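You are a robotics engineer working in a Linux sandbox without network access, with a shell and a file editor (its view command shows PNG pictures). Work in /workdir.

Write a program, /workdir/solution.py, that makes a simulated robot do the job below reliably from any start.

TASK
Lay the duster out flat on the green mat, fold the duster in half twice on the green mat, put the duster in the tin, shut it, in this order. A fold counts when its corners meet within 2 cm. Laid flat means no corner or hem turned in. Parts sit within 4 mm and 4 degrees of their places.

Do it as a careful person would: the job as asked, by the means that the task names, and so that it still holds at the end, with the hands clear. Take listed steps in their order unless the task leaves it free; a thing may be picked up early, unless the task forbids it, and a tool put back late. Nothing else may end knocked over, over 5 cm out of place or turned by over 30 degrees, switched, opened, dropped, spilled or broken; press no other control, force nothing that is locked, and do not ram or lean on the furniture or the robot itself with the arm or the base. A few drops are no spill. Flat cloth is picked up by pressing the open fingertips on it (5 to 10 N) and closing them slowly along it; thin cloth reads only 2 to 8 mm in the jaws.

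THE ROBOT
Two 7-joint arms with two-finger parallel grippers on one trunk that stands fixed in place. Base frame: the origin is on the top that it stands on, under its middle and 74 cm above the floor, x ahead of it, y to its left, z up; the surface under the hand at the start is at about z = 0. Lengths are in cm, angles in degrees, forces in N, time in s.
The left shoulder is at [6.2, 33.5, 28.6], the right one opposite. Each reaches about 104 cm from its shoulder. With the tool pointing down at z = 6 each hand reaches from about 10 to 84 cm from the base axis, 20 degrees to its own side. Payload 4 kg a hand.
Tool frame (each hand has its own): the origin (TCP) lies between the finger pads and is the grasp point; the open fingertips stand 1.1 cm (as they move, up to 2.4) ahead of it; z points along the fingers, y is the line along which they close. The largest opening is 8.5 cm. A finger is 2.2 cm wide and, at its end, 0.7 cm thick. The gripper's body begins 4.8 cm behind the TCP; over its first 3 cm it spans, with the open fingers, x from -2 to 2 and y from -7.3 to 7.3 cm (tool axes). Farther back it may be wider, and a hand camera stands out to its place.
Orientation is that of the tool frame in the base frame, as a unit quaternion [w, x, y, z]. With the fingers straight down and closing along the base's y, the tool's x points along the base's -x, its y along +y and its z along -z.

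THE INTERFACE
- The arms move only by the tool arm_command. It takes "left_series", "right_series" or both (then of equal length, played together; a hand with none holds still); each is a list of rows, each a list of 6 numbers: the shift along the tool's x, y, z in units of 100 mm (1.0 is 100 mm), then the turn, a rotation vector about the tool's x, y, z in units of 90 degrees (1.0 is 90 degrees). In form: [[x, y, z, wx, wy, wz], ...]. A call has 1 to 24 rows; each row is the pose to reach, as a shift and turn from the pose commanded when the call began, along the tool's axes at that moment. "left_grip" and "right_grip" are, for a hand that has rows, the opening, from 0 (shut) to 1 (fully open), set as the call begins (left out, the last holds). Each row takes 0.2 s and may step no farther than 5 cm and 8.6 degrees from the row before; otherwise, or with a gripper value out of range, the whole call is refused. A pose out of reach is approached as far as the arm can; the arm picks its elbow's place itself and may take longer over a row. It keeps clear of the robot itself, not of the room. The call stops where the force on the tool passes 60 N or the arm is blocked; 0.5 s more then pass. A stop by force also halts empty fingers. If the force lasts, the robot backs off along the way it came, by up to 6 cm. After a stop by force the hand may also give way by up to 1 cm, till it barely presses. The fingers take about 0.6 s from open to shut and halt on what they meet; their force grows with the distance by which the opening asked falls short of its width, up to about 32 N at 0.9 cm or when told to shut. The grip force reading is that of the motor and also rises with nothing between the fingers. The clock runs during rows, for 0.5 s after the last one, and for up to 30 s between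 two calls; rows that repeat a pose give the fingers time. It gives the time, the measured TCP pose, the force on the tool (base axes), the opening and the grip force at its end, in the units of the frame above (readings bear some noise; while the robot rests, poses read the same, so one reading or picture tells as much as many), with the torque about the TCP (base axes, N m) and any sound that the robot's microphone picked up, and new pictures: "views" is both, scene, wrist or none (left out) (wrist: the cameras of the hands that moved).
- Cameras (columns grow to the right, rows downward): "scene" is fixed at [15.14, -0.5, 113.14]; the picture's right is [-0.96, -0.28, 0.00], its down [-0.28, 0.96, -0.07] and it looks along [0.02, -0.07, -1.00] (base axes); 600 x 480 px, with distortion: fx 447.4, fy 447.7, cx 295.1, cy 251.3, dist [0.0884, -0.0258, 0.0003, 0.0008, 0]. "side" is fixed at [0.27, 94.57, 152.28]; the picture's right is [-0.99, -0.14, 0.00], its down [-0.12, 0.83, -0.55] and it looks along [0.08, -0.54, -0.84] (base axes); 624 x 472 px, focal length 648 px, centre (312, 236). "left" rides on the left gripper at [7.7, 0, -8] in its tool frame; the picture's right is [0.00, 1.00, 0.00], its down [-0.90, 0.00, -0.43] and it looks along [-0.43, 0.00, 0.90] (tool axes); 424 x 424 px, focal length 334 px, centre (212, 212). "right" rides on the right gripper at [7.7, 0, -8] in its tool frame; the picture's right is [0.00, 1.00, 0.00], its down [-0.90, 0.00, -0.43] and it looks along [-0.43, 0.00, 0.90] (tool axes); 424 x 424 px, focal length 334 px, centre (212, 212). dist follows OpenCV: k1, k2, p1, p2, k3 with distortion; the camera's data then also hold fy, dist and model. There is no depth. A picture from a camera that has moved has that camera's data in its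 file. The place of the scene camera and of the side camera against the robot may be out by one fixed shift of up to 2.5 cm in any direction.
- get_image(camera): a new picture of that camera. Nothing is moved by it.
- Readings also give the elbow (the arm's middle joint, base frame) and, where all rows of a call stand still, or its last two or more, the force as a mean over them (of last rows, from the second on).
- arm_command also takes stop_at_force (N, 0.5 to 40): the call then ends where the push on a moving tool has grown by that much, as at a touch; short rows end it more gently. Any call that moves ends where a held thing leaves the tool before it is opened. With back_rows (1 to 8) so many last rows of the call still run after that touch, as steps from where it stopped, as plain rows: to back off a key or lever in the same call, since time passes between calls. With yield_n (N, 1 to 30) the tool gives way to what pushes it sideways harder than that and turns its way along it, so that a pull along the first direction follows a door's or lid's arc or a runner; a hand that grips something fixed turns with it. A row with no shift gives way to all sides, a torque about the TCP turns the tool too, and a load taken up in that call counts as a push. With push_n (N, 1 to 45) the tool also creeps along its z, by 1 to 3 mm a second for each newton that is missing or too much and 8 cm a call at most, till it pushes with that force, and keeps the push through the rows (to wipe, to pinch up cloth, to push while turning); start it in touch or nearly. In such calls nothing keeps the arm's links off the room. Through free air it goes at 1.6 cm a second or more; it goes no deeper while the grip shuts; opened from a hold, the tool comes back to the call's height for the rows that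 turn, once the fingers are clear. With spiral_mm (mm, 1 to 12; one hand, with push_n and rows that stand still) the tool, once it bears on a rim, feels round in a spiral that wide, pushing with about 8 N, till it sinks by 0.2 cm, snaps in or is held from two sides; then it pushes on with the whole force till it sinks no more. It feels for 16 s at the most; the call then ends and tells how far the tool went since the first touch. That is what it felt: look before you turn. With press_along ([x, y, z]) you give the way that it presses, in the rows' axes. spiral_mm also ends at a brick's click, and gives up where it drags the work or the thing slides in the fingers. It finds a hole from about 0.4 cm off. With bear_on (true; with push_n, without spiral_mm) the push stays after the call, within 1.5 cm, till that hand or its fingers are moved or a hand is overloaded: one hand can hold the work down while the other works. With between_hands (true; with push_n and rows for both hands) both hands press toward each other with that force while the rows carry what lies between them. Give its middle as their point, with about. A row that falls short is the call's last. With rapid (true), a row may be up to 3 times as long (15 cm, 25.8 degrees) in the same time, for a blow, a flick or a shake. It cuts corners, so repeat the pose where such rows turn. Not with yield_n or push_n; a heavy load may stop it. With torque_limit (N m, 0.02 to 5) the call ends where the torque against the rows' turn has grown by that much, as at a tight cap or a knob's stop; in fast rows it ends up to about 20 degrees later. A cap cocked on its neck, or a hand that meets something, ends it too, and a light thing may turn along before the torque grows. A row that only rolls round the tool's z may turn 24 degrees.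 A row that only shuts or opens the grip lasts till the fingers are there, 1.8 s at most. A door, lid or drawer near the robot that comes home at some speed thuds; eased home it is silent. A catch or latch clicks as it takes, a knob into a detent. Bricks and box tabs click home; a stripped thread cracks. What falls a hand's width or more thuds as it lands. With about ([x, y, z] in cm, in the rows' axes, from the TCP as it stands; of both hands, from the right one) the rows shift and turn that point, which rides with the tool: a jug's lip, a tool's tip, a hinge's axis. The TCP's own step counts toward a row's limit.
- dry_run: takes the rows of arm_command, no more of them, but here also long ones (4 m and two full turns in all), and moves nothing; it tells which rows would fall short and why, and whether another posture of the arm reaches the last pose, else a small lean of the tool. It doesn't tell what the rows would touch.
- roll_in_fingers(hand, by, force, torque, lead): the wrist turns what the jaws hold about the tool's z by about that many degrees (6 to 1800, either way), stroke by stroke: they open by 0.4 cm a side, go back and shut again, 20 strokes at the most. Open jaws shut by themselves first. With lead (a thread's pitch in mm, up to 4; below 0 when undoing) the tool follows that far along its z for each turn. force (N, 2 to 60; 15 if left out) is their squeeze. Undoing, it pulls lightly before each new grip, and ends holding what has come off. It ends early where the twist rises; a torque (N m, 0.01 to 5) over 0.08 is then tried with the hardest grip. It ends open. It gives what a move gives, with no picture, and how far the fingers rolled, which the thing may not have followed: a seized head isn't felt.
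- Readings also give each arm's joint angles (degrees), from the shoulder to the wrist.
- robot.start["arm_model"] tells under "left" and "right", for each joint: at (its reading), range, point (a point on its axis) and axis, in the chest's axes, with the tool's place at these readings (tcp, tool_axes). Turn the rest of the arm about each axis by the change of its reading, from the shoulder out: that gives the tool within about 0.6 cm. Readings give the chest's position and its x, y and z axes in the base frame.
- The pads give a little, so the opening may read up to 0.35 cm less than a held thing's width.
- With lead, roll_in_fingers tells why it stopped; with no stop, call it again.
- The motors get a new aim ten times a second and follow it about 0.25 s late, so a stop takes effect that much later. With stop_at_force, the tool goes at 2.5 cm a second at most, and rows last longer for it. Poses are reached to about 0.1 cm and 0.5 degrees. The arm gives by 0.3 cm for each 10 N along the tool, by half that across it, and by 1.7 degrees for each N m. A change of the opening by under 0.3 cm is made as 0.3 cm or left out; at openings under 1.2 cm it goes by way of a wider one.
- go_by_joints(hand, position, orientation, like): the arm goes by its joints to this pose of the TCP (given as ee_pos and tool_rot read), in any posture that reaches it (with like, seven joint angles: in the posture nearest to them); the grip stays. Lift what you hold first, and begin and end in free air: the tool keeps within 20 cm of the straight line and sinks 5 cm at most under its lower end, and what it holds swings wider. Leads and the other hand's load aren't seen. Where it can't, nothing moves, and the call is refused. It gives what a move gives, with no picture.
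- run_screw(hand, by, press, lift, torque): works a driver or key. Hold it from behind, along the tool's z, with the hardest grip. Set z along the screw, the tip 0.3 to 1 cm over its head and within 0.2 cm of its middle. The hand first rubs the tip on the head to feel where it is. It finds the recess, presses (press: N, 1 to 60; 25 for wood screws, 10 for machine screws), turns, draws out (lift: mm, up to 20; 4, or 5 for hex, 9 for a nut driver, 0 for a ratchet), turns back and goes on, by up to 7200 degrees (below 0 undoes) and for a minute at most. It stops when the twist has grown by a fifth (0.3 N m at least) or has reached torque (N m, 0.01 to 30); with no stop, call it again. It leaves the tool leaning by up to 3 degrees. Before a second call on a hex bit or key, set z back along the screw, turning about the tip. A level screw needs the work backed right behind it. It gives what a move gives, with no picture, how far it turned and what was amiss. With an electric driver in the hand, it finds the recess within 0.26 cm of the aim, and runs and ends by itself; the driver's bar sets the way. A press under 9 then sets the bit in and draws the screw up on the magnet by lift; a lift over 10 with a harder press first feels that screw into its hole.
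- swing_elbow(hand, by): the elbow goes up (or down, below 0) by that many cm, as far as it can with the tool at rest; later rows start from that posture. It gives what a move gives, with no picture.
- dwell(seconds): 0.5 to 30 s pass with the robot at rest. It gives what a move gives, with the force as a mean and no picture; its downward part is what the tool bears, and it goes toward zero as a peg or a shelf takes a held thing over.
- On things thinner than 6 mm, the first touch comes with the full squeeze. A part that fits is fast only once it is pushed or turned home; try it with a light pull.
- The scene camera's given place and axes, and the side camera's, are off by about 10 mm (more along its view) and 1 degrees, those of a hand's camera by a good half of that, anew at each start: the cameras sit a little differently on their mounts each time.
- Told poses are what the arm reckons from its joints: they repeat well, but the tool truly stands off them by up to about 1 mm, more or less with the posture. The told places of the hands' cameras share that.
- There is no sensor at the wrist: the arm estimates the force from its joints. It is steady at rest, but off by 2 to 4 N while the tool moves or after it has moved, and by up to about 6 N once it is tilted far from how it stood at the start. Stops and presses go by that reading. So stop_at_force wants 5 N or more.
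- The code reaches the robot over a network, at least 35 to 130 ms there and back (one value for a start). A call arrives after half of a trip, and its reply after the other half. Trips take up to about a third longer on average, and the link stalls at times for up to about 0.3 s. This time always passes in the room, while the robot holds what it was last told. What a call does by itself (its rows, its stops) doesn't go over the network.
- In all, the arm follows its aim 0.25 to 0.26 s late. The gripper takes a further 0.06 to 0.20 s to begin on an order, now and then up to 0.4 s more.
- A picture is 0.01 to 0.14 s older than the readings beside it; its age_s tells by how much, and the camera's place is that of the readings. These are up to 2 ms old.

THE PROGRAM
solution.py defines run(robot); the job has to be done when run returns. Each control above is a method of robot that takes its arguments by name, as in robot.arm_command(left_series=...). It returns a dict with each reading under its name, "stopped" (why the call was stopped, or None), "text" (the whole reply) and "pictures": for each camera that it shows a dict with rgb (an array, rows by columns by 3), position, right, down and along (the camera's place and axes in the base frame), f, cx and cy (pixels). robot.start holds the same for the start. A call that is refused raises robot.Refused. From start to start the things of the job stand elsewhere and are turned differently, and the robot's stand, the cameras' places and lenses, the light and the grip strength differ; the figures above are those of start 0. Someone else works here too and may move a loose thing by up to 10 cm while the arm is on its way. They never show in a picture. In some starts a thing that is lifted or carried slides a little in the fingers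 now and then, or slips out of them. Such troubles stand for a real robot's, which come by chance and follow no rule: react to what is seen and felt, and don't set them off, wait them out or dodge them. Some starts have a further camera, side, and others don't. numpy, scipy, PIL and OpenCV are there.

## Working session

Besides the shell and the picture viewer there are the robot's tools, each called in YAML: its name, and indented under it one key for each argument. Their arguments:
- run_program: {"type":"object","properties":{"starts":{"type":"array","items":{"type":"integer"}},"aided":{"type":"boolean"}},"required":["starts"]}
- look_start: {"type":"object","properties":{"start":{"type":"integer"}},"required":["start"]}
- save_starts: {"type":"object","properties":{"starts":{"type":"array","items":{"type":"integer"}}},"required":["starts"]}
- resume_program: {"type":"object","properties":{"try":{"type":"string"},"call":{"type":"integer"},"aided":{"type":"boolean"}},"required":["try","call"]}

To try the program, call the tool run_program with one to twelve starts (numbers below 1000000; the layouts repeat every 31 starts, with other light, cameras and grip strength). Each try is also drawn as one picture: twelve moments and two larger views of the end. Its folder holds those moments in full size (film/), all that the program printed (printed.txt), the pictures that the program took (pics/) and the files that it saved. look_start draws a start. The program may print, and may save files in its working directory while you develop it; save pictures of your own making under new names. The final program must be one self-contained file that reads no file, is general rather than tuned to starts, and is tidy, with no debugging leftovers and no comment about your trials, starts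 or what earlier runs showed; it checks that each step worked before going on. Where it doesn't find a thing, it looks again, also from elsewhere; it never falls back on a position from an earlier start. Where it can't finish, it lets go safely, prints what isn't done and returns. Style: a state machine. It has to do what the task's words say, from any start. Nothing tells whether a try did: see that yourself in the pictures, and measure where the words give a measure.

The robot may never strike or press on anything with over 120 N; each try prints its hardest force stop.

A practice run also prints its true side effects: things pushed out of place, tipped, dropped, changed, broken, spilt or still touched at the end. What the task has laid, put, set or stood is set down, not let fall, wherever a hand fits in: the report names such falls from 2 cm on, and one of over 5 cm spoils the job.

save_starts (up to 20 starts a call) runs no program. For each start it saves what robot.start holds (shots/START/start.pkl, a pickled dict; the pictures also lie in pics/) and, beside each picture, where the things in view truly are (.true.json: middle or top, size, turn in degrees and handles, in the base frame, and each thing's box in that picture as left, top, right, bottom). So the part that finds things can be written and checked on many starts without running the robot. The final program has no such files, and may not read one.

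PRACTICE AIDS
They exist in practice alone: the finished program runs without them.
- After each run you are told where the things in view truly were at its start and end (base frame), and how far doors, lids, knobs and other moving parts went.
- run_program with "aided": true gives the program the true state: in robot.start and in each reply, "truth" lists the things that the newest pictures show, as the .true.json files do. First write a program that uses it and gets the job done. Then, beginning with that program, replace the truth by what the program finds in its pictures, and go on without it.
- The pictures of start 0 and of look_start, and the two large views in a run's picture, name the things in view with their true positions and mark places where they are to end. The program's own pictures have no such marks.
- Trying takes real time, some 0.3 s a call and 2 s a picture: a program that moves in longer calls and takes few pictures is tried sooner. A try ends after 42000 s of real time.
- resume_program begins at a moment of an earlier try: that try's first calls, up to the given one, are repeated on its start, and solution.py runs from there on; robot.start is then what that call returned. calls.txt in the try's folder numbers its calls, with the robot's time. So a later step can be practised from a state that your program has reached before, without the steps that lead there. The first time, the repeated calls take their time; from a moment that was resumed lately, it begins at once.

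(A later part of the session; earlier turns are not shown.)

```bash
cd /workdir; cat > show.py <<'EOF'
import pickle, json, numpy as np, cv2, sys
def load(s): return pickle.load(open(f'shots/{s}/start.pkl','rb'))
for g in range(3):
    ims=[]
    for s in range(g*12,g*12+12):
        d=load(s); im=d['pictures']['scene']['rgb'][:,:,::-1].copy()
        im=cv2.resize(im,(500,400)); cv2.putText(im,str(s),(5,25),0,1,(0,0,255),2); ims.append(im)
    cv2.imwrite(f'm{g}.png',np.vstack([np.hstack(ims[i*4:i*4+4]) for i in range(3)]))
for s in range(40):
    d=load(s); t=json.load(open(f'shots/{s}/pics/000_scene.true.json'))['things']
    p=d['pictures']['scene']
    print(s,list(d['pictures']),p['position'],p['rgb'].shape,p['f'], d['arm_model']['left']['point'][0],d['arm_model']['right']['point'][0],d['chest position'])
    for x in t:
        print('    ',{k:v for k,v in x.items() if k not in('box','corners','tilt','foot_top_z')})
EOF
python3 show.py
```

```text
0 ['scene', 'right', 'left', 'side'] [ 15.14  -0.5  113.14] (480, 600, 3) 447.4 [6.0, 33.0, -12.83] [6.0, -33.0, -12.83] [0.01, 0.01, 28.58]
     {'name': 'duster', 'centre': [10.2, -13.2, 2.0], 'top_z': 5.4, 'own_corners': [[6.0, -10.5, 0.1], [10.5, -23.5, 0.1], [14.7, -23.5, 0.1], [12.4, -1.9, 0.3]], 'lies_open': 0.33}
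     {'name': 'green mat', 'top': [15.0, 17.0, 0.2], 'size': [37.6, 36.6], 'yaw': -90.0}
     {'name': 'tin', 'top': [44.9, -7.2, 0.4], 'size': [17.6, 17.6], 'yaw': 54.0}
     {'name': 'tin', 'centre': [44.9, -7.2, 2.5], 'size': [18.6, 18.6, 5.0], 'yaw': 54.0}
     {'name': 'tin lid', 'centre': [33.5, -42.2, 1.8], 'size': [18.8, 18.8, 3.5], 'yaw': 7.0}
1 ['scene', 'right', 'left', 'side'] [ 40.23  -2.88 108.73] (480, 600, 3) 532.6 [6.0, 33.0, -12.83] [6.0, -33.0, -12.83] [-0.01, 0.0, 28.6]
     {'name': 'duster', 'centre': [5.0, -14.7, 1.8], 'top_z': 5.3, 'own_corners': [[0.4, -10.9, 0.1], [0.7, -24.5, 0.1], [6.0, -25.1, 3.4], [10.7, -6.0, 0.1]], 'lies_open': 0.35}
     {'name': 'green mat', 'top': [15.0, 17.0, 0.2], 'size': [37.6, 36.6], 'yaw': -90.0}
     {'name': 'tin', 'top': [43.7, -6.2, 0.5], 'size': [17.6, 17.6], 'yaw': 14.0}
     {'name': 'tin', 'centre': [43.8, -6.2, 2.6], 'size': [18.6, 18.6, 5.0], 'yaw': 14.0}
     {'name': 'tin lid', 'centre': [40.9, -32.4, 1.8], 'size': [18.8, 18.8, 3.5], 'yaw': -85.0}
2 ['scene', 'right', 'left', 'side'] [  5.79   1.13 112.55] (480, 600, 3) 464.8 [6.0, 33.0, -12.83] [6.0, -33.0, -12.83] [-0.01, -0.01, 28.58]
     {'name': 'duster', 'centre': [5.7, -14.9, 1.7], 'top_z': 6.0, 'own_corners': [[2.1, -11.6, 0.1], [3.3, -24.8, 0.1], [6.3, -25.8, 1.2], [14.4, -6.0, 0.1]], 'lies_open': 0.36}
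     {'name': 'green mat', 'top': [15.0, 17.0, 0.2], 'size': [37.6, 36.6], 'yaw': -90.0}
     {'name': 'tin', 'top': [42.1, -11.9, 0.4], 'size': [17.6, 17.6], 'yaw': -159.0}
     {'name': 'tin', 'centre': [42.1, -11.9, 2.5], 'size': [18.6, 18.6, 5.0], 'yaw': -159.0}
     {'name': 'tin lid', 'centre': [27.0, -42.7, 1.8], 'size': [18.8, 18.8, 3.5], 'yaw': 136.0}
3 ['scene', 'right', 'left', 'side'] [ -1.09   2.75 108.93] (480, 600, 3) 606.4 [6.0, 33.0, -12.83] [6.0, -33.0, -12.83] [-0.01, -0.01, 28.59]
     {'name': 'duster', 'centre': [9.8, -16.3, 1.7], 'top_z': 5.2, 'own_corners': [[6.0, -12.4, 0.1], [7.4, -27.2, 0.3], [13.6, -26.5, 0.1], [16.1, -3.4, 0.2]], 'lies_open': 0.4}
     {'name': 'green mat', 'top': [15.0, 17.0, 0.2], 'size': [37.6, 36.6], 'yaw': -90.0}
     {'name': 'tin', 'top': [40.0, -9.5, 0.4], 'size': [17.6, 17.6], 'yaw': 107.0}
     {'name': 'tin', 'centre': [40.0, -9.5, 2.5], 'size': [18.6, 18.6, 5.0], 'yaw': 107.0}
     {'name': 'tin lid', 'centre': [31.8, -34.5, 1.8], 'size': [18.8, 18.8, 3.5], 'yaw': 77.0}
4 ['scene', 'right', 'left', 'side'] [ 36.49 -15.68 111.97] (480, 600, 3) 490.8 [6.0, 33.0, -12.83] [6.0, -33.0, -12.83] [0.01, 0.0, 28.58]
     {'name': 'duster', 'centre': [9.5, -15.5, 1.7], 'top_z': 5.5, 'own_corners': [[5.4, -13.0, 0.1], [11.1, -24.6, 0.6], [14.1, -25.8, 0.5], [13.3, -2.4, 0.1]], 'lies_open': 0.39}
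     {'name': 'green mat', 'top': [15.0, 17.0, 0.2], 'size': [37.6, 36.6], 'yaw': -90.0}
     {'name': 'tin', 'top': [41.3, -15.0, 0.4], 'size': [17.6, 17.6], 'yaw': -140.0}
     {'name': 'tin', 'centre': [41.3, -15.0, 2.5], 'size': [18.6, 18.6, 5.0], 'yaw': -140.0}
     {'name': 'tin lid', 'centre': [27.8, -41.8, 1.8], 'size': [18.8, 18.8, 3.5], 'yaw': -78.0}
5 ['scene', 'right', 'left', 'side'] [ -4.33  -4.67 108.28] (480, 600, 3) 553.2 [6.0, 33.0, -12.83] [6.0, -33.0, -12.83] [0.01, -0.01, 28.58]
     {'name': 'duster', 'centre': [7.7, -16.3, 1.8], 'top_z': 5.8, 'own_corners': [[2.5, -15.2, 0.1], [7.8, -26.5, 0.1], [8.5, -26.4, 0.5], [12.1, -3.9, 0.1]], 'lies_open': 0.3}
     {'name': 'green mat', 'top': [15.0, 17.0, 0.2], 'size': [37.6, 36.6], 'yaw': -90.0}
     {'name': 'tin', 'top': [45.0, -8.5, 0.4], 'size': [17.6, 17.6], 'yaw': -13.0}
     {'name': 'tin', 'centre': [45.0, -8.5, 2.5], 'size': [18.6, 18.6, 5.0], 'yaw': -13.0}
     {'name': 'tin lid', 'centre': [37.2, -36.5, 1.8], 'size': [18.8, 18.8, 3.5], 'yaw': -63.0}
6 ['scene', 'right', 'left', 'side'] [ -0.74   7.16 109.11] (480, 600, 3) 551.5 [6.0, 33.0, -12.83] [6.0, -33.0, -12.83] [0.01, 0.01, 28.58]
     {'name': 'duster', 'centre': [9.7, -14.6, 1.7], 'top_z': 4.9, 'own_corners': [[7.0, -12.4, 0.1], [9.1, -23.9, 0.1], [10.9, -25.6, 0.1], [14.6, -5.8, 0.1]], 'lies_open': 0.33}
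     {'name': 'green mat', 'top': [15.0, 17.0, 0.2], 'size': [37.6, 36.6], 'yaw': -90.0}
     {'name': 'tin', 'top': [38.6, -15.1, 0.4], 'size': [17.6, 17.6], 'yaw': -76.0}
     {'name': 'tin', 'centre': [38.6, -15.1, 2.5], 'size': [18.6, 18.6, 5.0], 'yaw': -76.0}
     {'name': 'tin lid', 'centre': [33.2, -42.3, 1.8], 'size': [18.8, 18.8, 3.5], 'yaw': 5.0}
7 ['scene', 'right', 'left', 'side'] [ 11.14   5.69 110.77] (480, 600, 3) 454.1 [6.0, 33.0, -12.83] [6.0, -33.0, -12.83] [-0.02, 0.0, 28.57]
     {'name': 'duster', 'centre': [9.1, -15.8, 1.7], 'top_z': 5.4, 'own_corners': [[3.7, -15.0, 0.1], [9.0, -26.4, 0.1], [13.0, -25.5, 0.3], [14.0, -2.2, 0.5]], 'lies_open': 0.38}
     {'name': 'green mat', 'top': [15.0, 17.0, 0.2], 'size': [37.6, 36.6], 'yaw': -90.0}
     {'name': 'tin', 'top': [48.3, -1.7, 0.4], 'size': [17.6, 17.6], 'yaw': 23.0}
     {'name': 'tin', 'centre': [48.3, -1.7, 2.5], 'size': [18.6, 18.6, 5.0], 'yaw': 23.0}
     {'name': 'tin lid', 'centre': [38.9, -34.9, 1.8], 'size': [18.8, 18.8, 3.5], 'yaw': 36.0}
8 ['scene', 'right', 'left', 'side'] [  8.01   4.58 111.4 ] (480, 600, 3) 426.5 [6.0, 33.0, -12.83] [6.0, -33.0, -12.83] [-0.0, 0.0, 28.58]
     {'name': 'duster', 'centre': [9.6, -16.4, 2.0], 'top_z': 5.8, 'own_corners': [[4.8, -12.3, 0.2], [8.7, -26.4, 0.5], [11.3, -25.2, 2.4], [14.7, -4.0, 0.2]], 'lies_open': 0.33}
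     {'name': 'green mat', 'top': [15.0, 17.0, 0.2], 'size': [37.6, 36.6], 'yaw': -90.0}
     {'name': 'tin', 'top': [34.8, -1.2, 0.6], 'size': [17.6, 17.6], 'yaw': 165.0}
     {'name': 'tin', 'centre': [34.8, -1.2, 2.7], 'size': [18.6, 18.6, 5.0], 'yaw': 165.0}
     {'name': 'tin lid', 'centre': [37.7, -36.8, 1.8], 'size': [18.8, 18.8, 3.5], 'yaw': -156.0}
9 ['scene', 'right', 'left', 'side'] [ -9.04  13.82 103.54] (480, 600, 3) 441.8 [6.0, 33.0, -12.83] [6.0, -33.0, -12.83] [0.01, 0.0, 28.58]
     {'name': 'duster', 'centre': [10.0, -14.5, 1.8], 'top_z': 5.4, 'own_corners': [[5.1, -11.8, 0.1], [12.5, -23.7, 0.1], [12.6, -24.7, 0.1], [13.1, -2.9, 0.3]], 'lies_open': 0.33}
     {'name': 'green mat', 'top': [15.0, 17.0, 0.2], 'size': [37.6, 36.6], 'yaw': -90.0}
     {'name': 'tin', 'top': [43.8, -10.2, 0.4], 'size': [17.6, 17.6], 'yaw': -142.0}
     {'name': 'tin', 'centre': [43.8, -10.2, 2.5], 'size': [18.6, 18.6, 5.0], 'yaw': -142.0}
     {'name': 'tin lid', 'centre': [36.9, -37.2, 1.8], 'size': [18.8, 18.8, 3.5], 'yaw': -91.0}
10 ['scene', 'right', 'left', 'side'] [ -2.31  19.82 104.42] (480, 600, 3) 377.4 [6.0, 33.0, -12.83] [6.0, -33.0, -12.83] [-0.0, 0.02, 28.57]
     {'name': 'duster', 'centre': [7.4, -15.2, 1.6], 'top_z': 5.6, 'own_corners': [[7.5, -13.6, 0.1], [4.7, -24.4, 0.4], [7.4, -26.1, 0.1], [15.8, -4.5, 0.1]], 'lies_open': 0.36}
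     {'name': 'green mat', 'top': [15.0, 17.0, 0.2], 'size': [37.6, 36.6], 'yaw': -90.0}
     {'name': 'tin', 'top': [42.0, -10.4, 0.4], 'size': [17.6, 17.6], 'yaw': 20.0}
     {'name': 'tin', 'centre': [42.0, -10.4, 2.5], 'size': [18.6, 18.6, 5.0], 'yaw': 20.0}
     {'name': 'tin lid', 'centre': [32.5, -38.0, 1.8], 'size': [18.8, 18.8, 3.5], 'yaw': -82.0}
11 ['scene', 'right', 'left', 'side'] [  9.7    9.7  109.81] (480, 600, 3) 396.8 [6.0, 33.0, -12.83] [6.0, -33.0, -12.83] [0.01, 0.01, 28.58]
     {'name': 'duster', 'centre': [7.4, -16.6, 1.5], 'top_z': 4.4, 'own_corners': [[6.2, -13.6, 0.1], [5.0, -26.4, 2.2], [8.5, -26.6, 0.1], [14.1, -4.7, 0.1]], 'lies_open': 0.35}
     {'name': 'green mat', 'top': [15.0, 17.0, 0.2], 'size': [37.6, 36.6], 'yaw': -90.0}
     {'name': 'tin', 'top': [41.4, -9.1, 0.4], 'size': [17.6, 17.6], 'yaw': -145.0}
     {'name': 'tin', 'centre': [41.4, -9.1, 2.5], 'size': [18.6, 18.6, 5.0], 'yaw': -145.0}
     {'name': 'tin lid', 'centre': [32.9, -38.6, 1.8], 'size': [18.8, 18.8, 3.5], 'yaw': -163.0}
12 ['scene', 'right', 'left', 'side'] [ -6.98   3.31 108.03] (480, 600, 3) 528.9 [6.0, 33.0, -12.83] [6.0, -33.0, -12.83] [0.0, -0.02, 28.57]
     {'name': 'duster', 'centre': [9.6, -16.7, 1.7], 'top_z': 5.4, 'own_corners': [[4.2, -14.1, 0.1], [10.2, -26.0, 0.5], [14.6, -26.5, 0.1], [15.7, -4.3, 0.1]], 'lies_open': 0.4}
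     {'name': 'green mat', 'top': [15.0, 17.0, 0.2], 'size': [37.6, 36.6], 'yaw': -90.0}
     {'name': 'tin', 'top': [46.4, -12.5, 0.4], 'size': [17.6, 17.6], 'yaw': 16.0}
     {'name': 'tin', 'centre': [46.4, -12.5, 2.5], 'size': [18.6, 18.6, 5.0], 'yaw': 16.0}
     {'name': 'tin lid', 'centre': [38.1, -39.3, 1.8], 'size': [18.8, 18.8, 3.5], 'yaw': 62.0}
13 ['scene', 'right', 'left', 'side'] [ -1.49 -17.1  108.5 ] (480, 600, 3) 498.5 [6.0, 33.0, -12.83] [6.0, -33.0, -12.83] [0.01, 0.0, 28.58]
     {'name': 'duster', 'centre': [11.0, -14.7, 1.9], 'top_z': 5.9, 'own_corners': [[5.2, -12.3, 0.1], [7.0, -22.9, 2.4], [15.6, -25.1, 0.7], [14.3, -2.1, 0.1]], 'lies_open': 0.37}
     {'name': 'green mat', 'top': [15.0, 17.0, 0.2], 'size': [37.6, 36.6], 'yaw': -90.0}
     {'name': 'tin', 'top': [45.9, -3.6, 0.4], 'size': [17.6, 17.6], 'yaw': 78.0}
     {'name': 'tin', 'centre': [45.9, -3.6, 2.5], 'size': [18.6, 18.6, 5.0], 'yaw': 78.0}
     {'name': 'tin lid', 'centre': [37.1, -37.6, 1.8], 'size': [18.8, 18.8, 3.5], 'yaw': 18.0}
14 ['scene', 'right', 'left', 'side'] [ 10.84 -18.39 112.52] (480, 600, 3) 616.3 [6.0, 33.0, -12.83] [6.0, -33.0, -12.83] [-0.01, 0.01, 28.59]
     {'name': 'duster', 'centre': [11.2, -17.8, 1.9], 'top_z': 5.8, 'own_corners': [[6.4, -14.6, 0.1], [10.1, -27.7, 0.6], [17.0, -27.5, 0.2], [15.0, -5.8, 0.2]], 'lies_open': 0.35}
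     {'name': 'green mat', 'top': [15.0, 17.0, 0.2], 'size': [37.6, 36.6], 'yaw': -90.0}
     {'name': 'tin', 'top': [42.4, -2.8, 0.5], 'size': [17.6, 17.6], 'yaw': -135.0}
     {'name': 'tin', 'centre': [42.5, -2.8, 2.6], 'size': [18.6, 18.6, 5.0], 'yaw': -135.0}
     {'name': 'tin lid', 'centre': [23.4, -43.1, 1.8], 'size': [18.8, 18.8, 3.5], 'yaw': 97.0}
15 ['scene', 'right', 'left', 'side'] [  1.7   -2.35 114.17] (480, 600, 3) 564.4 [6.0, 33.0, -12.83] [6.0, -33.0, -12.83] [0.0, 0.01, 28.57]
     {'name': 'duster', 'centre': [8.5, -16.4, 1.4], 'top_z': 4.1, 'own_corners': [[6.7, -13.1, 0.1], [5.7, -26.5, 0.1], [8.9, -26.9, 0.1], [12.5, -7.2, 0.1]], 'lies_open': 0.32}
     {'name': 'green mat', 'top': [15.0, 17.0, 0.2], 'size': [37.6, 36.6], 'yaw': -90.0}
     {'name': 'tin', 'top': [40.8, -14.2, 0.4], 'size': [17.6, 17.6], 'yaw': -88.0}
     {'name': 'tin', 'centre': [40.8, -14.2, 2.5], 'size': [18.6, 18.6, 5.0], 'yaw': -88.0}
     {'name': 'tin lid', 'centre': [41.6, -40.0, 1.8], 'size': [18.8, 18.8, 3.5], 'yaw': 34.0}
16 ['scene', 'right', 'left', 'side'] [ 30.94  -7.58 113.83] (480, 600, 3) 519.1 [6.0, 33.0, -12.83] [6.0, -33.0, -12.83] [-0.01, 0.01, 28.58]
     {'name': 'duster', 'centre': [6.5, -16.4, 1.9], 'top_z': 5.4, 'own_corners': [[2.0, -12.1, 0.1], [3.5, -24.8, 0.2], [3.7, -22.7, 0.3], [14.1, -4.4, 0.2]], 'lies_open': 0.27}
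     {'name': 'green mat', 'top': [15.0, 17.0, 0.2], 'size': [37.6, 36.6], 'yaw': -90.0}
     {'name': 'tin', 'top': [37.9, -13.7, 0.4], 'size': [17.6, 17.6], 'yaw': 18.0}
     {'name': 'tin', 'centre': [37.9, -13.7, 2.5], 'size': [18.6, 18.6, 5.0], 'yaw': 18.0}
     {'name': 'tin lid', 'centre': [34.2, -42.9, 1.8], 'size': [18.8, 18.8, 3.5], 'yaw': 23.0}
17 ['scene', 'right', 'left', 'side'] [ 45.53 -23.33 110.77] (480, 600, 3) 384.3 [6.0, 33.0, -12.83] [6.0, -33.0, -12.83] [-0.01, -0.0, 28.56]
     {'name': 'duster', 'centre': [5.8, -16.9, 1.6], 'top_z': 5.6, 'own_corners': [[4.5, -13.2, 0.1], [4.4, -25.8, 0.2], [6.6, -27.1, 0.1], [14.0, -6.1, 0.1]], 'lies_open': 0.34}
     {'name': 'green mat', 'top': [15.0, 17.0, 0.2], 'size': [37.6, 36.6], 'yaw': -90.0}
     {'name': 'tin', 'top': [36.8, -12.3, 0.4], 'size': [17.6, 17.6], 'yaw': -82.0}
     {'name': 'tin', 'centre': [36.8, -12.3, 2.5], 'size': [18.6, 18.6, 5.0], 'yaw': -82.0}
     {'name': 'tin lid', 'centre': [41.7, -38.4, 1.8], 'size': [18.8, 18.8, 3.5], 'yaw': 111.0}
18 ['scene', 'right', 'left', 'side'] [ 11.21  -3.85 112.48] (480, 600, 3) 500.8 [6.0, 33.0, -12.83] [6.0, -33.0, -12.83] [-0.0, -0.0, 28.59]
     {'name': 'duster', 'centre': [5.9, -16.4, 1.6], 'top_z': 5.8, 'own_corners': [[1.4, -11.7, 0.1], [3.3, -25.5, 0.5], [10.5, -27.0, 2.5], [10.3, -3.1, 0.1]], 'lies_open': 0.38}
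     {'name': 'green mat', 'top': [15.0, 17.0, 0.2], 'size': [37.6, 36.6], 'yaw': -90.0}
     {'name': 'tin', 'top': [48.5, 1.0, 0.4], 'size': [17.6, 17.6], 'yaw': -90.0}
     {'name': 'tin', 'centre': [48.5, 1.0, 2.5], 'size': [18.6, 18.6, 5.0], 'yaw': -90.0}
     {'name': 'tin lid', 'centre': [31.1, -39.0, 1.8], 'size': [18.8, 18.8, 3.5], 'yaw': -119.0}
19 ['scene', 'right', 'left', 'side'] [  8.05  -8.26 112.96] (480, 600, 3) 558.3 [6.0, 33.0, -12.83] [6.0, -33.0, -12.83] [0.0, -0.0, 28.58]
     {'name': 'duster', 'centre': [11.2, -17.8, 1.9], 'top_z': 5.8, 'own_corners': [[6.4, -14.6, 0.1], [10.1, -27.7, 0.6], [17.0, -27.5, 0.2], [15.0, -5.8, 0.2]], 'lies_open': 0.35}
     {'name': 'green mat', 'top': [15.0, 17.0, 0.2], 'size': [37.6, 36.6], 'yaw': -90.0}
     {'name': 'tin', 'top': [32.1, -17.3, 0.4], 'size': [17.6, 17.6], 'yaw': -89.0}
     {'name': 'tin', 'centre': [32.1, -17.3, 2.5], 'size': [18.6, 18.6, 5.0], 'yaw': -89.0}
     {'name': 'tin lid', 'centre': [29.7, -44.0, 1.8], 'size': [18.8, 18.8, 3.5], 'yaw': 13.0}
20 ['scene', 'right', 'left', 'side'] [  2.    -2.97 110.84] (480, 600, 3) 516.6 [6.0, 33.0, -12.83] [6.0, -33.0, -12.83] [-0.01, -0.0, 28.58]
     {'name': 'duster', 'centre': [9.0, -16.4, 1.8], 'top_z': 5.9, 'own_corners': [[4.9, -11.6, 0.1], [5.7, -23.6, 0.2], [12.4, -27.9, 0.1], [15.7, -4.9, 0.2]], 'lies_open': 0.35}
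     {'name': 'green mat', 'top': [15.0, 17.0, 0.2], 'size': [37.6, 36.6], 'yaw': -90.0}
     {'name': 'tin', 'top': [48.9, 2.0, 0.4], 'size': [17.6, 17.6], 'yaw': 79.0}
     {'name': 'tin', 'centre': [48.9, 2.0, 2.5], 'size': [18.6, 18.6, 5.0], 'yaw': 79.0}
     {'name': 'tin lid', 'centre': [39.7, -37.2, 1.8], 'size': [18.8, 18.8, 3.5], 'yaw': -146.0}
21 ['scene', 'right', 'left', 'side'] [ 16.99   3.38 114.57] (480, 600, 3) 463.2 [6.0, 33.0, -12.83] [6.0, -33.0, -12.83] [0.02, -0.01, 28.56]
     {'name': 'duster', 'centre': [9.9, -14.8, 1.7], 'top_z': 5.7, 'own_corners': [[5.4, -10.1, 0.1], [6.1, -22.1, 1.2], [11.0, -24.4, 3.0], [14.9, -2.1, 0.1]], 'lies_open': 0.35}
     {'name': 'green mat', 'top': [15.0, 17.0, 0.2], 'size': [37.6, 36.6], 'yaw': -90.0}
     {'name': 'tin', 'top': [45.0, -9.9, 0.4], 'size': [17.6, 17.6], 'yaw': 134.0}
     {'name': 'tin', 'centre': [45.0, -9.9, 2.5], 'size': [18.6, 18.6, 5.0], 'yaw': 134.0}
     {'name': 'tin lid', 'centre': [42.0, -38.3, 1.8], 'size': [18.8, 18.8, 3.5], 'yaw': 36.0}
22 ['scene', 'right', 'left', 'side'] [ 22.69   2.38 112.66] (480, 600, 3) 609.1 [6.0, 33.0, -12.83] [6.0, -33.0, -12.83] [0.0, 0.01, 28.56]
     {'name': 'duster', 'centre': [6.4, -16.7, 2.0], 'top_z': 5.7, 'own_corners': [[4.3, -12.2, 0.1], [3.0, -26.5, 0.1], [9.0, -27.5, 0.1], [12.1, -6.0, 0.1]], 'lies_open': 0.35}
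     {'name': 'green mat', 'top': [15.0, 17.0, 0.2], 'size': [37.6, 36.6], 'yaw': -90.0}
     {'name': 'tin', 'top': [36.5, -13.7, 0.4], 'size': [17.6, 17.6], 'yaw': 95.0}
     {'name': 'tin', 'centre': [36.5, -13.7, 2.5], 'size': [18.6, 18.6, 5.0], 'yaw': 95.0}
     {'name': 'tin lid', 'centre': [34.8, -42.9, 1.8], 'size': [18.8, 18.8, 3.5], 'yaw': 176.0}
23 ['scene', 'right', 'left', 'side'] [  7.44  -1.21 114.72] (480, 600, 3) 528.0 [6.0, 33.0, -12.83] [6.0, -33.0, -12.83] [0.02, -0.01, 28.6]
     {'name': 'duster', 'centre': [4.2, -16.0, 2.0], 'top_z': 6.3, 'own_corners': [[-1.2, -15.0, 0.8], [3.2, -25.9, 0.1], [3.2, -25.8, 0.3], [8.8, -6.4, 0.1]], 'lies_open': 0.22}
     {'name': 'green mat', 'top': [15.0, 17.0, 0.2], 'size': [37.6, 36.6], 'yaw': -90.0}
     {'name': 'tin', 'top': [35.8, -15.5, 0.4], 'size': [17.6, 17.6], 'yaw': 90.0}
     {'name': 'tin', 'centre': [35.8, -15.5, 2.5], 'size': [18.6, 18.6, 5.0], 'yaw': 90.0}
     {'name': 'tin lid', 'centre': [42.3, -41.8, 1.8], 'size': [18.8, 18.8, 3.5], 'yaw': 168.0}
24 ['scene', 'right', 'left', 'side'] [  3.23   4.85 112.62] (480, 600, 3) 533.8 [6.0, 33.0, -12.83] [6.0, -33.0, -12.83] [0.01, 0.01, 28.56]
     {'name': 'duster', 'centre': [4.0, -18.0, 2.1], 'top_z': 6.1, 'own_corners': [[-0.3, -13.9, 0.1], [-0.1, -26.7, 0.2], [2.4, -25.2, 2.5], [12.0, -6.0, 0.2]], 'lies_open': 0.32}
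     {'name': 'green mat', 'top': [15.0, 17.0, 0.2], 'size': [37.6, 36.6], 'yaw': -90.0}
     {'name': 'tin', 'top': [43.0, -10.1, 0.4], 'size': [17.6, 17.6], 'yaw': -34.0}
     {'name': 'tin', 'centre': [43.0, -10.1, 2.5], 'size': [18.6, 18.6, 5.0], 'yaw': -34.0}
     {'name': 'tin lid', 'centre': [40.7, -40.4, 1.8], 'size': [18.8, 18.8, 3.5], 'yaw': -155.0}
25 ['scene', 'right', 'left', 'side'] [ -1.38  11.41 107.03] (480, 600, 3) 402.5 [6.0, 33.0, -12.83] [6.0, -33.0, -12.83] [0.0, -0.01, 28.59]
     {'name': 'duster', 'centre': [9.7, -16.0, 1.7], 'top_z': 5.1, 'own_corners': [[5.2, -14.0, 0.1], [11.4, -25.3, 0.6], [14.9, -25.4, 0.1], [15.5, -3.2, 0.4]], 'lies_open': 0.38}
     {'name': 'green mat', 'top': [15.0, 17.0, 0.2], 'size': [37.6, 36.6], 'yaw': -90.0}
     {'name': 'tin', 'top': [32.7, -11.5, 0.4], 'size': [17.6, 17.6], 'yaw': 98.0}
     {'name': 'tin', 'centre': [32.7, -11.5, 2.5], 'size': [18.6, 18.6, 5.0], 'yaw': 98.0}
     {'name': 'tin lid', 'centre': [40.5, -36.8, 1.8], 'size': [18.8, 18.8, 3.5], 'yaw': 87.0}
26 ['scene', 'right', 'left', 'side'] [  2.23  10.3  109.62] (480, 600, 3) 380.3 [6.0, 33.0, -12.83] [6.0, -33.0, -12.83] [-0.0, 0.01, 28.58]
     {'name': 'duster', 'centre': [4.6, -17.1, 2.0], 'top_z': 5.8, 'own_corners': [[0.2, -12.2, 0.1], [1.0, -27.2, 0.1], [7.6, -26.9, 0.1], [11.6, -5.5, 0.2]], 'lies_open': 0.34}
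     {'name': 'green mat', 'top': [15.0, 17.0, 0.2], 'size': [37.6, 36.6], 'yaw': -90.0}
     {'name': 'tin', 'top': [37.7, -10.6, 0.4], 'size': [17.6, 17.6], 'yaw': 24.0}
     {'name': 'tin', 'centre': [37.7, -10.6, 2.5], 'size': [18.6, 18.6, 5.0], 'yaw': 24.0}
     {'name': 'tin lid', 'centre': [35.0, -40.6, 1.8], 'size': [18.8, 18.8, 3.5], 'yaw': 131.0}
27 ['scene', 'right', 'left', 'side'] [ 33.74  -8.59 112.7 ] (480, 600, 3) 518.4 [6.0, 33.0, -12.83] [6.0, -33.0, -12.83] [-0.0, -0.02, 28.58]
     {'name': 'duster', 'centre': [7.0, -15.4, 1.9], 'top_z': 6.5, 'own_corners': [[2.5, -13.4, 0.1], [6.7, -24.6, 1.6], [12.6, -24.0, 0.1], [10.4, -2.3, 0.2]], 'lies_open': 0.34}
     {'name': 'green mat', 'top': [15.0, 17.0, 0.2], 'size': [37.6, 36.6], 'yaw': -90.0}
     {'name': 'tin', 'top': [38.6, -4.6, 0.5], 'size': [17.6, 17.6], 'yaw': 12.0}
     {'name': 'tin', 'centre': [38.6, -4.6, 2.6], 'size': [18.6, 18.6, 5.0], 'yaw': 12.0}
     {'name': 'tin lid', 'centre': [36.8, -35.8, 1.8], 'size': [18.8, 18.8, 3.5], 'yaw': -46.0}
28 ['scene', 'right', 'left', 'side'] [ -9.58  13.41 103.86] (480, 600, 3) 410.5 [6.0, 33.0, -12.83] [6.0, -33.0, -12.83] [0.01, -0.01, 28.59]
     {'name': 'duster', 'centre': [6.7, -14.5, 1.7], 'top_z': 5.0, 'own_corners': [[2.6, -13.0, 0.1], [7.7, -24.1, 0.1], [9.5, -24.4, 0.1], [14.7, -2.1, 0.3]], 'lies_open': 0.38}
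     {'name': 'green mat', 'top': [15.0, 17.0, 0.2], 'size': [37.6, 36.6], 'yaw': -90.0}
     {'name': 'tin', 'top': [42.9, -3.5, 0.4], 'size': [17.6, 17.6], 'yaw': -30.0}
     {'name': 'tin', 'centre': [42.9, -3.5, 2.5], 'size': [18.6, 18.6, 5.0], 'yaw': -30.0}
     {'name': 'tin lid', 'centre': [36.4, -35.2, 1.8], 'size': [18.8, 18.8, 3.5], 'yaw': -154.0}
29 ['scene', 'right', 'left', 'side'] [ -0.94  12.37 108.67] (480, 600, 3) 420.2 [6.0, 33.0, -12.83] [6.0, -33.0, -12.83] [0.01, -0.0, 28.59]
     {'name': 'duster', 'centre': [6.1, -15.9, 2.1], 'top_z': 6.7, 'own_corners': [[3.3, -11.7, 0.1], [3.3, -24.4, 0.1], [2.1, -23.9, 0.2], [16.4, -9.0, 0.3]], 'lies_open': 0.26}
     {'name': 'green mat', 'top': [15.0, 17.0, 0.2], 'size': [37.6, 36.6], 'yaw': -90.0}
     {'name': 'tin', 'top': [42.6, -10.8, 0.4], 'size': [17.6, 17.6], 'yaw': 28.0}
     {'name': 'tin', 'centre': [42.6, -10.8, 2.5], 'size': [18.6, 18.6, 5.0], 'yaw': 28.0}
     {'name': 'tin lid', 'centre': [27.1, -41.3, 1.8], 'size': [18.8, 18.8, 3.5], 'yaw': -56.0}
30 ['scene', 'right', 'left', 'side'] [-12.71   5.48 141.76] (480, 600, 3) 659.0 [6.0, 33.0, -12.83] [6.0, -33.0, -12.83] [0.0, -0.01, 28.59]
     {'name': 'duster', 'centre': [4.5, -17.0, 2.1], 'top_z': 6.2, 'own_corners': [[-0.7, -15.0, 0.1], [4.2, -27.1, 0.8], [9.6, -25.7, 0.1], [8.7, -4.5, 0.1]], 'lies_open': 0.34}
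     {'name': 'green mat', 'top': [15.0, 17.0, 0.2], 'size': [37.6, 36.6], 'yaw': -90.0}
     {'name': 'tin', 'top': [37.7, -12.9, 0.4], 'size': [17.6, 17.6], 'yaw': 6.0}
     {'name': 'tin', 'centre': [37.7, -12.9, 2.5], 'size': [18.6, 18.6, 5.0], 'yaw': 6.0}
     {'name': 'tin lid', 'centre': [22.5, -39.1, 1.8], 'size': [18.8, 18.8, 3.5], 'yaw': 92.0}
31 ['scene', 'right', 'left', 'side'] [  3.38  12.95 109.32] (480, 600, 3) 514.7 [6.0, 33.0, -12.83] [6.0, -33.0, -12.83] [0.01, 0.0, 28.6]
     {'name': 'duster', 'centre': [10.2, -13.2, 2.0], 'top_z': 5.4, 'own_corners': [[6.0, -10.5, 0.1], [10.5, -23.5, 0.1], [14.7, -23.5, 0.1], [12.4, -1.9, 0.3]], 'lies_open': 0.33}
     {'name': 'green mat', 'top': [15.0, 17.0, 0.2], 'size': [37.6, 36.6], 'yaw': -90.0}
     {'name': 'tin', 'top': [44.9, -7.2, 0.4], 'size': [17.6, 17.6], 'yaw': 54.0}
     {'name': 'tin', 'centre': [44.9, -7.2, 2.5], 'size': [18.6, 18.6, 5.0], 'yaw': 54.0}
     {'name': 'tin lid', 'centre': [33.5, -42.2, 1.8], 'size': [18.8, 18.8, 3.5], 'yaw': 7.0}
32 ['scene', 'right', 'left', 'side'] [ 12.52   9.91 109.29] (480, 600, 3) 425.6 [6.0, 33.0, -12.83] [6.0, -33.0, -12.83] [0.01, 0.0, 28.57]
     {'name': 'duster', 'centre': [5.0, -14.7, 1.8], 'top_z': 5.3, 'own_corners': [[0.4, -10.9, 0.1], [0.7, -24.5, 0.1], [6.0, -25.1, 3.4], [10.7, -6.0, 0.1]], 'lies_open': 0.35}
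     {'name': 'green mat', 'top': [15.0, 17.0, 0.2], 'size': [37.6, 36.6], 'yaw': -90.0}
     {'name': 'tin', 'top': [43.7, -6.2, 0.5], 'size': [17.6, 17.6], 'yaw': 14.0}
     {'name': 'tin', 'centre': [43.8, -6.2, 2.6], 'size': [18.6, 18.6, 5.0], 'yaw': 14.0}
     {'name': 'tin lid', 'centre': [40.9, -32.4, 1.8], 'size': [18.8, 18.8, 3.5], 'yaw': -85.0}
33 ['scene', 'right', 'left', 'side'] [  8.95   6.2  112.26] (480, 600, 3) 372.9 [6.0, 33.0, -12.83] [6.0, -33.0, -12.83] [-0.0, -0.0, 28.57]
     {'name': 'duster', 'centre': [5.7, -14.9, 1.7], 'top_z': 6.0, 'own_corners': [[2.1, -11.6, 0.1], [3.3, -24.8, 0.1], [6.3, -25.8, 1.2], [14.4, -6.0, 0.1]], 'lies_open': 0.36}
     {'name': 'green mat', 'top': [15.0, 17.0, 0.2], 'size': [37.6, 36.6], 'yaw': -90.0}
     {'name': 'tin', 'top': [42.1, -11.9, 0.4], 'size': [17.6, 17.6], 'yaw': -159.0}
     {'name': 'tin', 'centre': [42.1, -11.9, 2.5], 'size': [18.6, 18.6, 5.0], 'yaw': -159.0}
     {'name': 'tin lid', 'centre': [27.0, -42.7, 1.8], 'size': [18.8, 18.8, 3.5], 'yaw': 136.0}
34 ['scene', 'right', 'left', 'side'] [ -0.85 -13.07 107.03] (480, 600, 3) 490.7 [6.0, 33.0, -12.83] [6.0, -33.0, -12.83] [-0.01, 0.0, 28.58]
     {'name': 'duster', 'centre': [9.8, -16.3, 1.7], 'top_z': 5.2, 'own_corners': [[6.0, -12.4, 0.1], [7.4, -27.2, 0.3], [13.6, -26.5, 0.1], [16.1, -3.4, 0.2]], 'lies_open': 0.4}
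     {'name': 'green mat', 'top': [15.0, 17.0, 0.2], 'size': [37.6, 36.6], 'yaw': -90.0}
     {'name': 'tin', 'top': [40.0, -9.5, 0.4], 'size': [17.6, 17.6], 'yaw': 107.0}
     {'name': 'tin', 'centre': [40.0, -9.5, 2.5], 'size': [18.6, 18.6, 5.0], 'yaw': 107.0}
     {'name': 'tin lid', 'centre': [31.8, -34.5, 1.8], 'size': [18.8, 18.8, 3.5], 'yaw': 77.0}
35 ['scene', 'right', 'left', 'side'] [ 39.67 -38.59 106.75] (480, 600, 3) 437.5 [6.0, 33.0, -12.83] [6.0, -33.0, -12.83] [0.0, -0.0, 28.57]
     {'name': 'duster', 'centre': [9.5, -15.5, 1.7], 'top_z': 5.5, 'own_corners': [[5.4, -13.0, 0.1], [11.1, -24.6, 0.6], [14.1, -25.8, 0.5], [13.3, -2.4, 0.1]], 'lies_open': 0.39}
     {'name': 'green mat', 'top': [15.0, 17.0, 0.2], 'size': [37.6, 36.6], 'yaw': -90.0}
     {'name': 'tin', 'top': [41.3, -15.0, 0.4], 'size': [17.6, 17.6], 'yaw': -140.0}
     {'name': 'tin', 'centre': [41.3, -15.0, 2.5], 'size': [18.6, 18.6, 5.0], 'yaw': -140.0}
     {'name': 'tin lid', 'centre': [27.8, -41.8, 1.8], 'size': [18.8, 18.8, 3.5], 'yaw': -78.0}
36 ['scene', 'right', 'left', 'side'] [ -6.4   -8.97 107.63] (480, 600, 3) 553.3 [6.0, 33.0, -12.83] [6.0, -33.0, -12.83] [-0.0, -0.01, 28.58]
     {'name': 'duster', 'centre': [7.7, -16.3, 1.8], 'top_z': 5.8, 'own_corners': [[2.5, -15.2, 0.1], [7.8, -26.5, 0.1], [8.5, -26.4, 0.5], [12.1, -3.9, 0.1]], 'lies_open': 0.3}
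     {'name': 'green mat', 'top': [15.0, 17.0, 0.2], 'size': [37.6, 36.6], 'yaw': -90.0}
     {'name': 'tin', 'top': [45.0, -8.5, 0.4], 'size': [17.6, 17.6], 'yaw': -13.0}
     {'name': 'tin', 'centre': [45.0, -8.5, 2.5], 'size': [18.6, 18.6, 5.0], 'yaw': -13.0}
     {'name': 'tin lid', 'centre': [37.2, -36.5, 1.8], 'size': [18.8, 18.8, 3.5], 'yaw': -63.0}
37 ['scene', 'right', 'left', 'side'] [  0.94   0.43 110.35] (480, 600, 3) 509.8 [6.0, 33.0, -12.83] [6.0, -33.0, -12.83] [0.01, -0.0, 28.58]
     {'name': 'duster', 'centre': [9.7, -14.6, 1.7], 'top_z': 4.9, 'own_corners': [[7.0, -12.4, 0.1], [9.1, -23.9, 0.1], [10.9, -25.6, 0.1], [14.6, -5.8, 0.1]], 'lies_open': 0.33}
     {'name': 'green mat', 'top': [15.0, 17.0, 0.2], 'size': [37.6, 36.6], 'yaw': -90.0}
     {'name': 'tin', 'top': [38.6, -15.1, 0.4], 'size': [17.6, 17.6], 'yaw': -76.0}
     {'name': 'tin', 'centre': [38.6, -15.1, 2.5], 'size': [18.6, 18.6, 5.0], 'yaw': -76.0}
     {'name': 'tin lid', 'centre': [33.2, -42.3, 1.8], 'size': [18.8, 18.8, 3.5], 'yaw': 5.0}
38 ['scene', 'right', 'left', 'side'] [  0.31 -34.98 104.68] (480, 600, 3) 551.3 [6.0, 33.0, -12.83] [6.0, -33.0, -12.83] [0.01, 0.01, 28.58]
     {'name': 'duster', 'centre': [9.1, -15.8, 1.7], 'top_z': 5.4, 'own_corners': [[3.7, -15.0, 0.1], [9.0, -26.4, 0.1], [13.0, -25.5, 0.3], [14.0, -2.2, 0.5]], 'lies_open': 0.38}
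     {'name': 'green mat', 'top': [15.0, 17.0, 0.2], 'size': [37.6, 36.6], 'yaw': -90.0}
     {'name': 'tin', 'top': [48.3, -1.7, 0.4], 'size': [17.6, 17.6], 'yaw': 23.0}
     {'name': 'tin', 'centre': [48.3, -1.7, 2.5], 'size': [18.6, 18.6, 5.0], 'yaw': 23.0}
     {'name': 'tin lid', 'centre': [38.9, -34.9, 1.8], 'size': [18.8, 18.8, 3.5], 'yaw': 36.0}
39 ['scene', 'right', 'left', 'side'] [ 24.18 -19.64 113.03] (480, 600, 3) 523.5 [6.0, 33.0, -12.83] [6.0, -33.0, -12.83] [-0.01, 0.01, 28.58]
     {'name': 'duster', 'centre': [9.6, -16.4, 2.0], 'top_z': 5.8, 'own_corners': [[4.8, -12.3, 0.2], [8.7, -26.4, 0.5], [11.3, -25.2, 2.4], [14.7, -4.0, 0.2]], 'lies_open': 0.33}
     {'name': 'green mat', 'top': [15.0, 17.0, 0.2], 'size': [37.6, 36.6], 'yaw': -90.0}
     {'name': 'tin', 'top': [34.8, -1.1, 0.6], 'size': [17.6, 17.6], 'yaw': 165.0}
     {'name': 'tin', 'centre': [34.8, -1.2, 2.7], 'size': [18.6, 18.6, 5.0], 'yaw': 165.0}
     {'name': 'tin lid', 'centre': [37.7, -36.8, 1.8], 'size': [18.8, 18.8, 3.5], 'yaw': -156.0}
```

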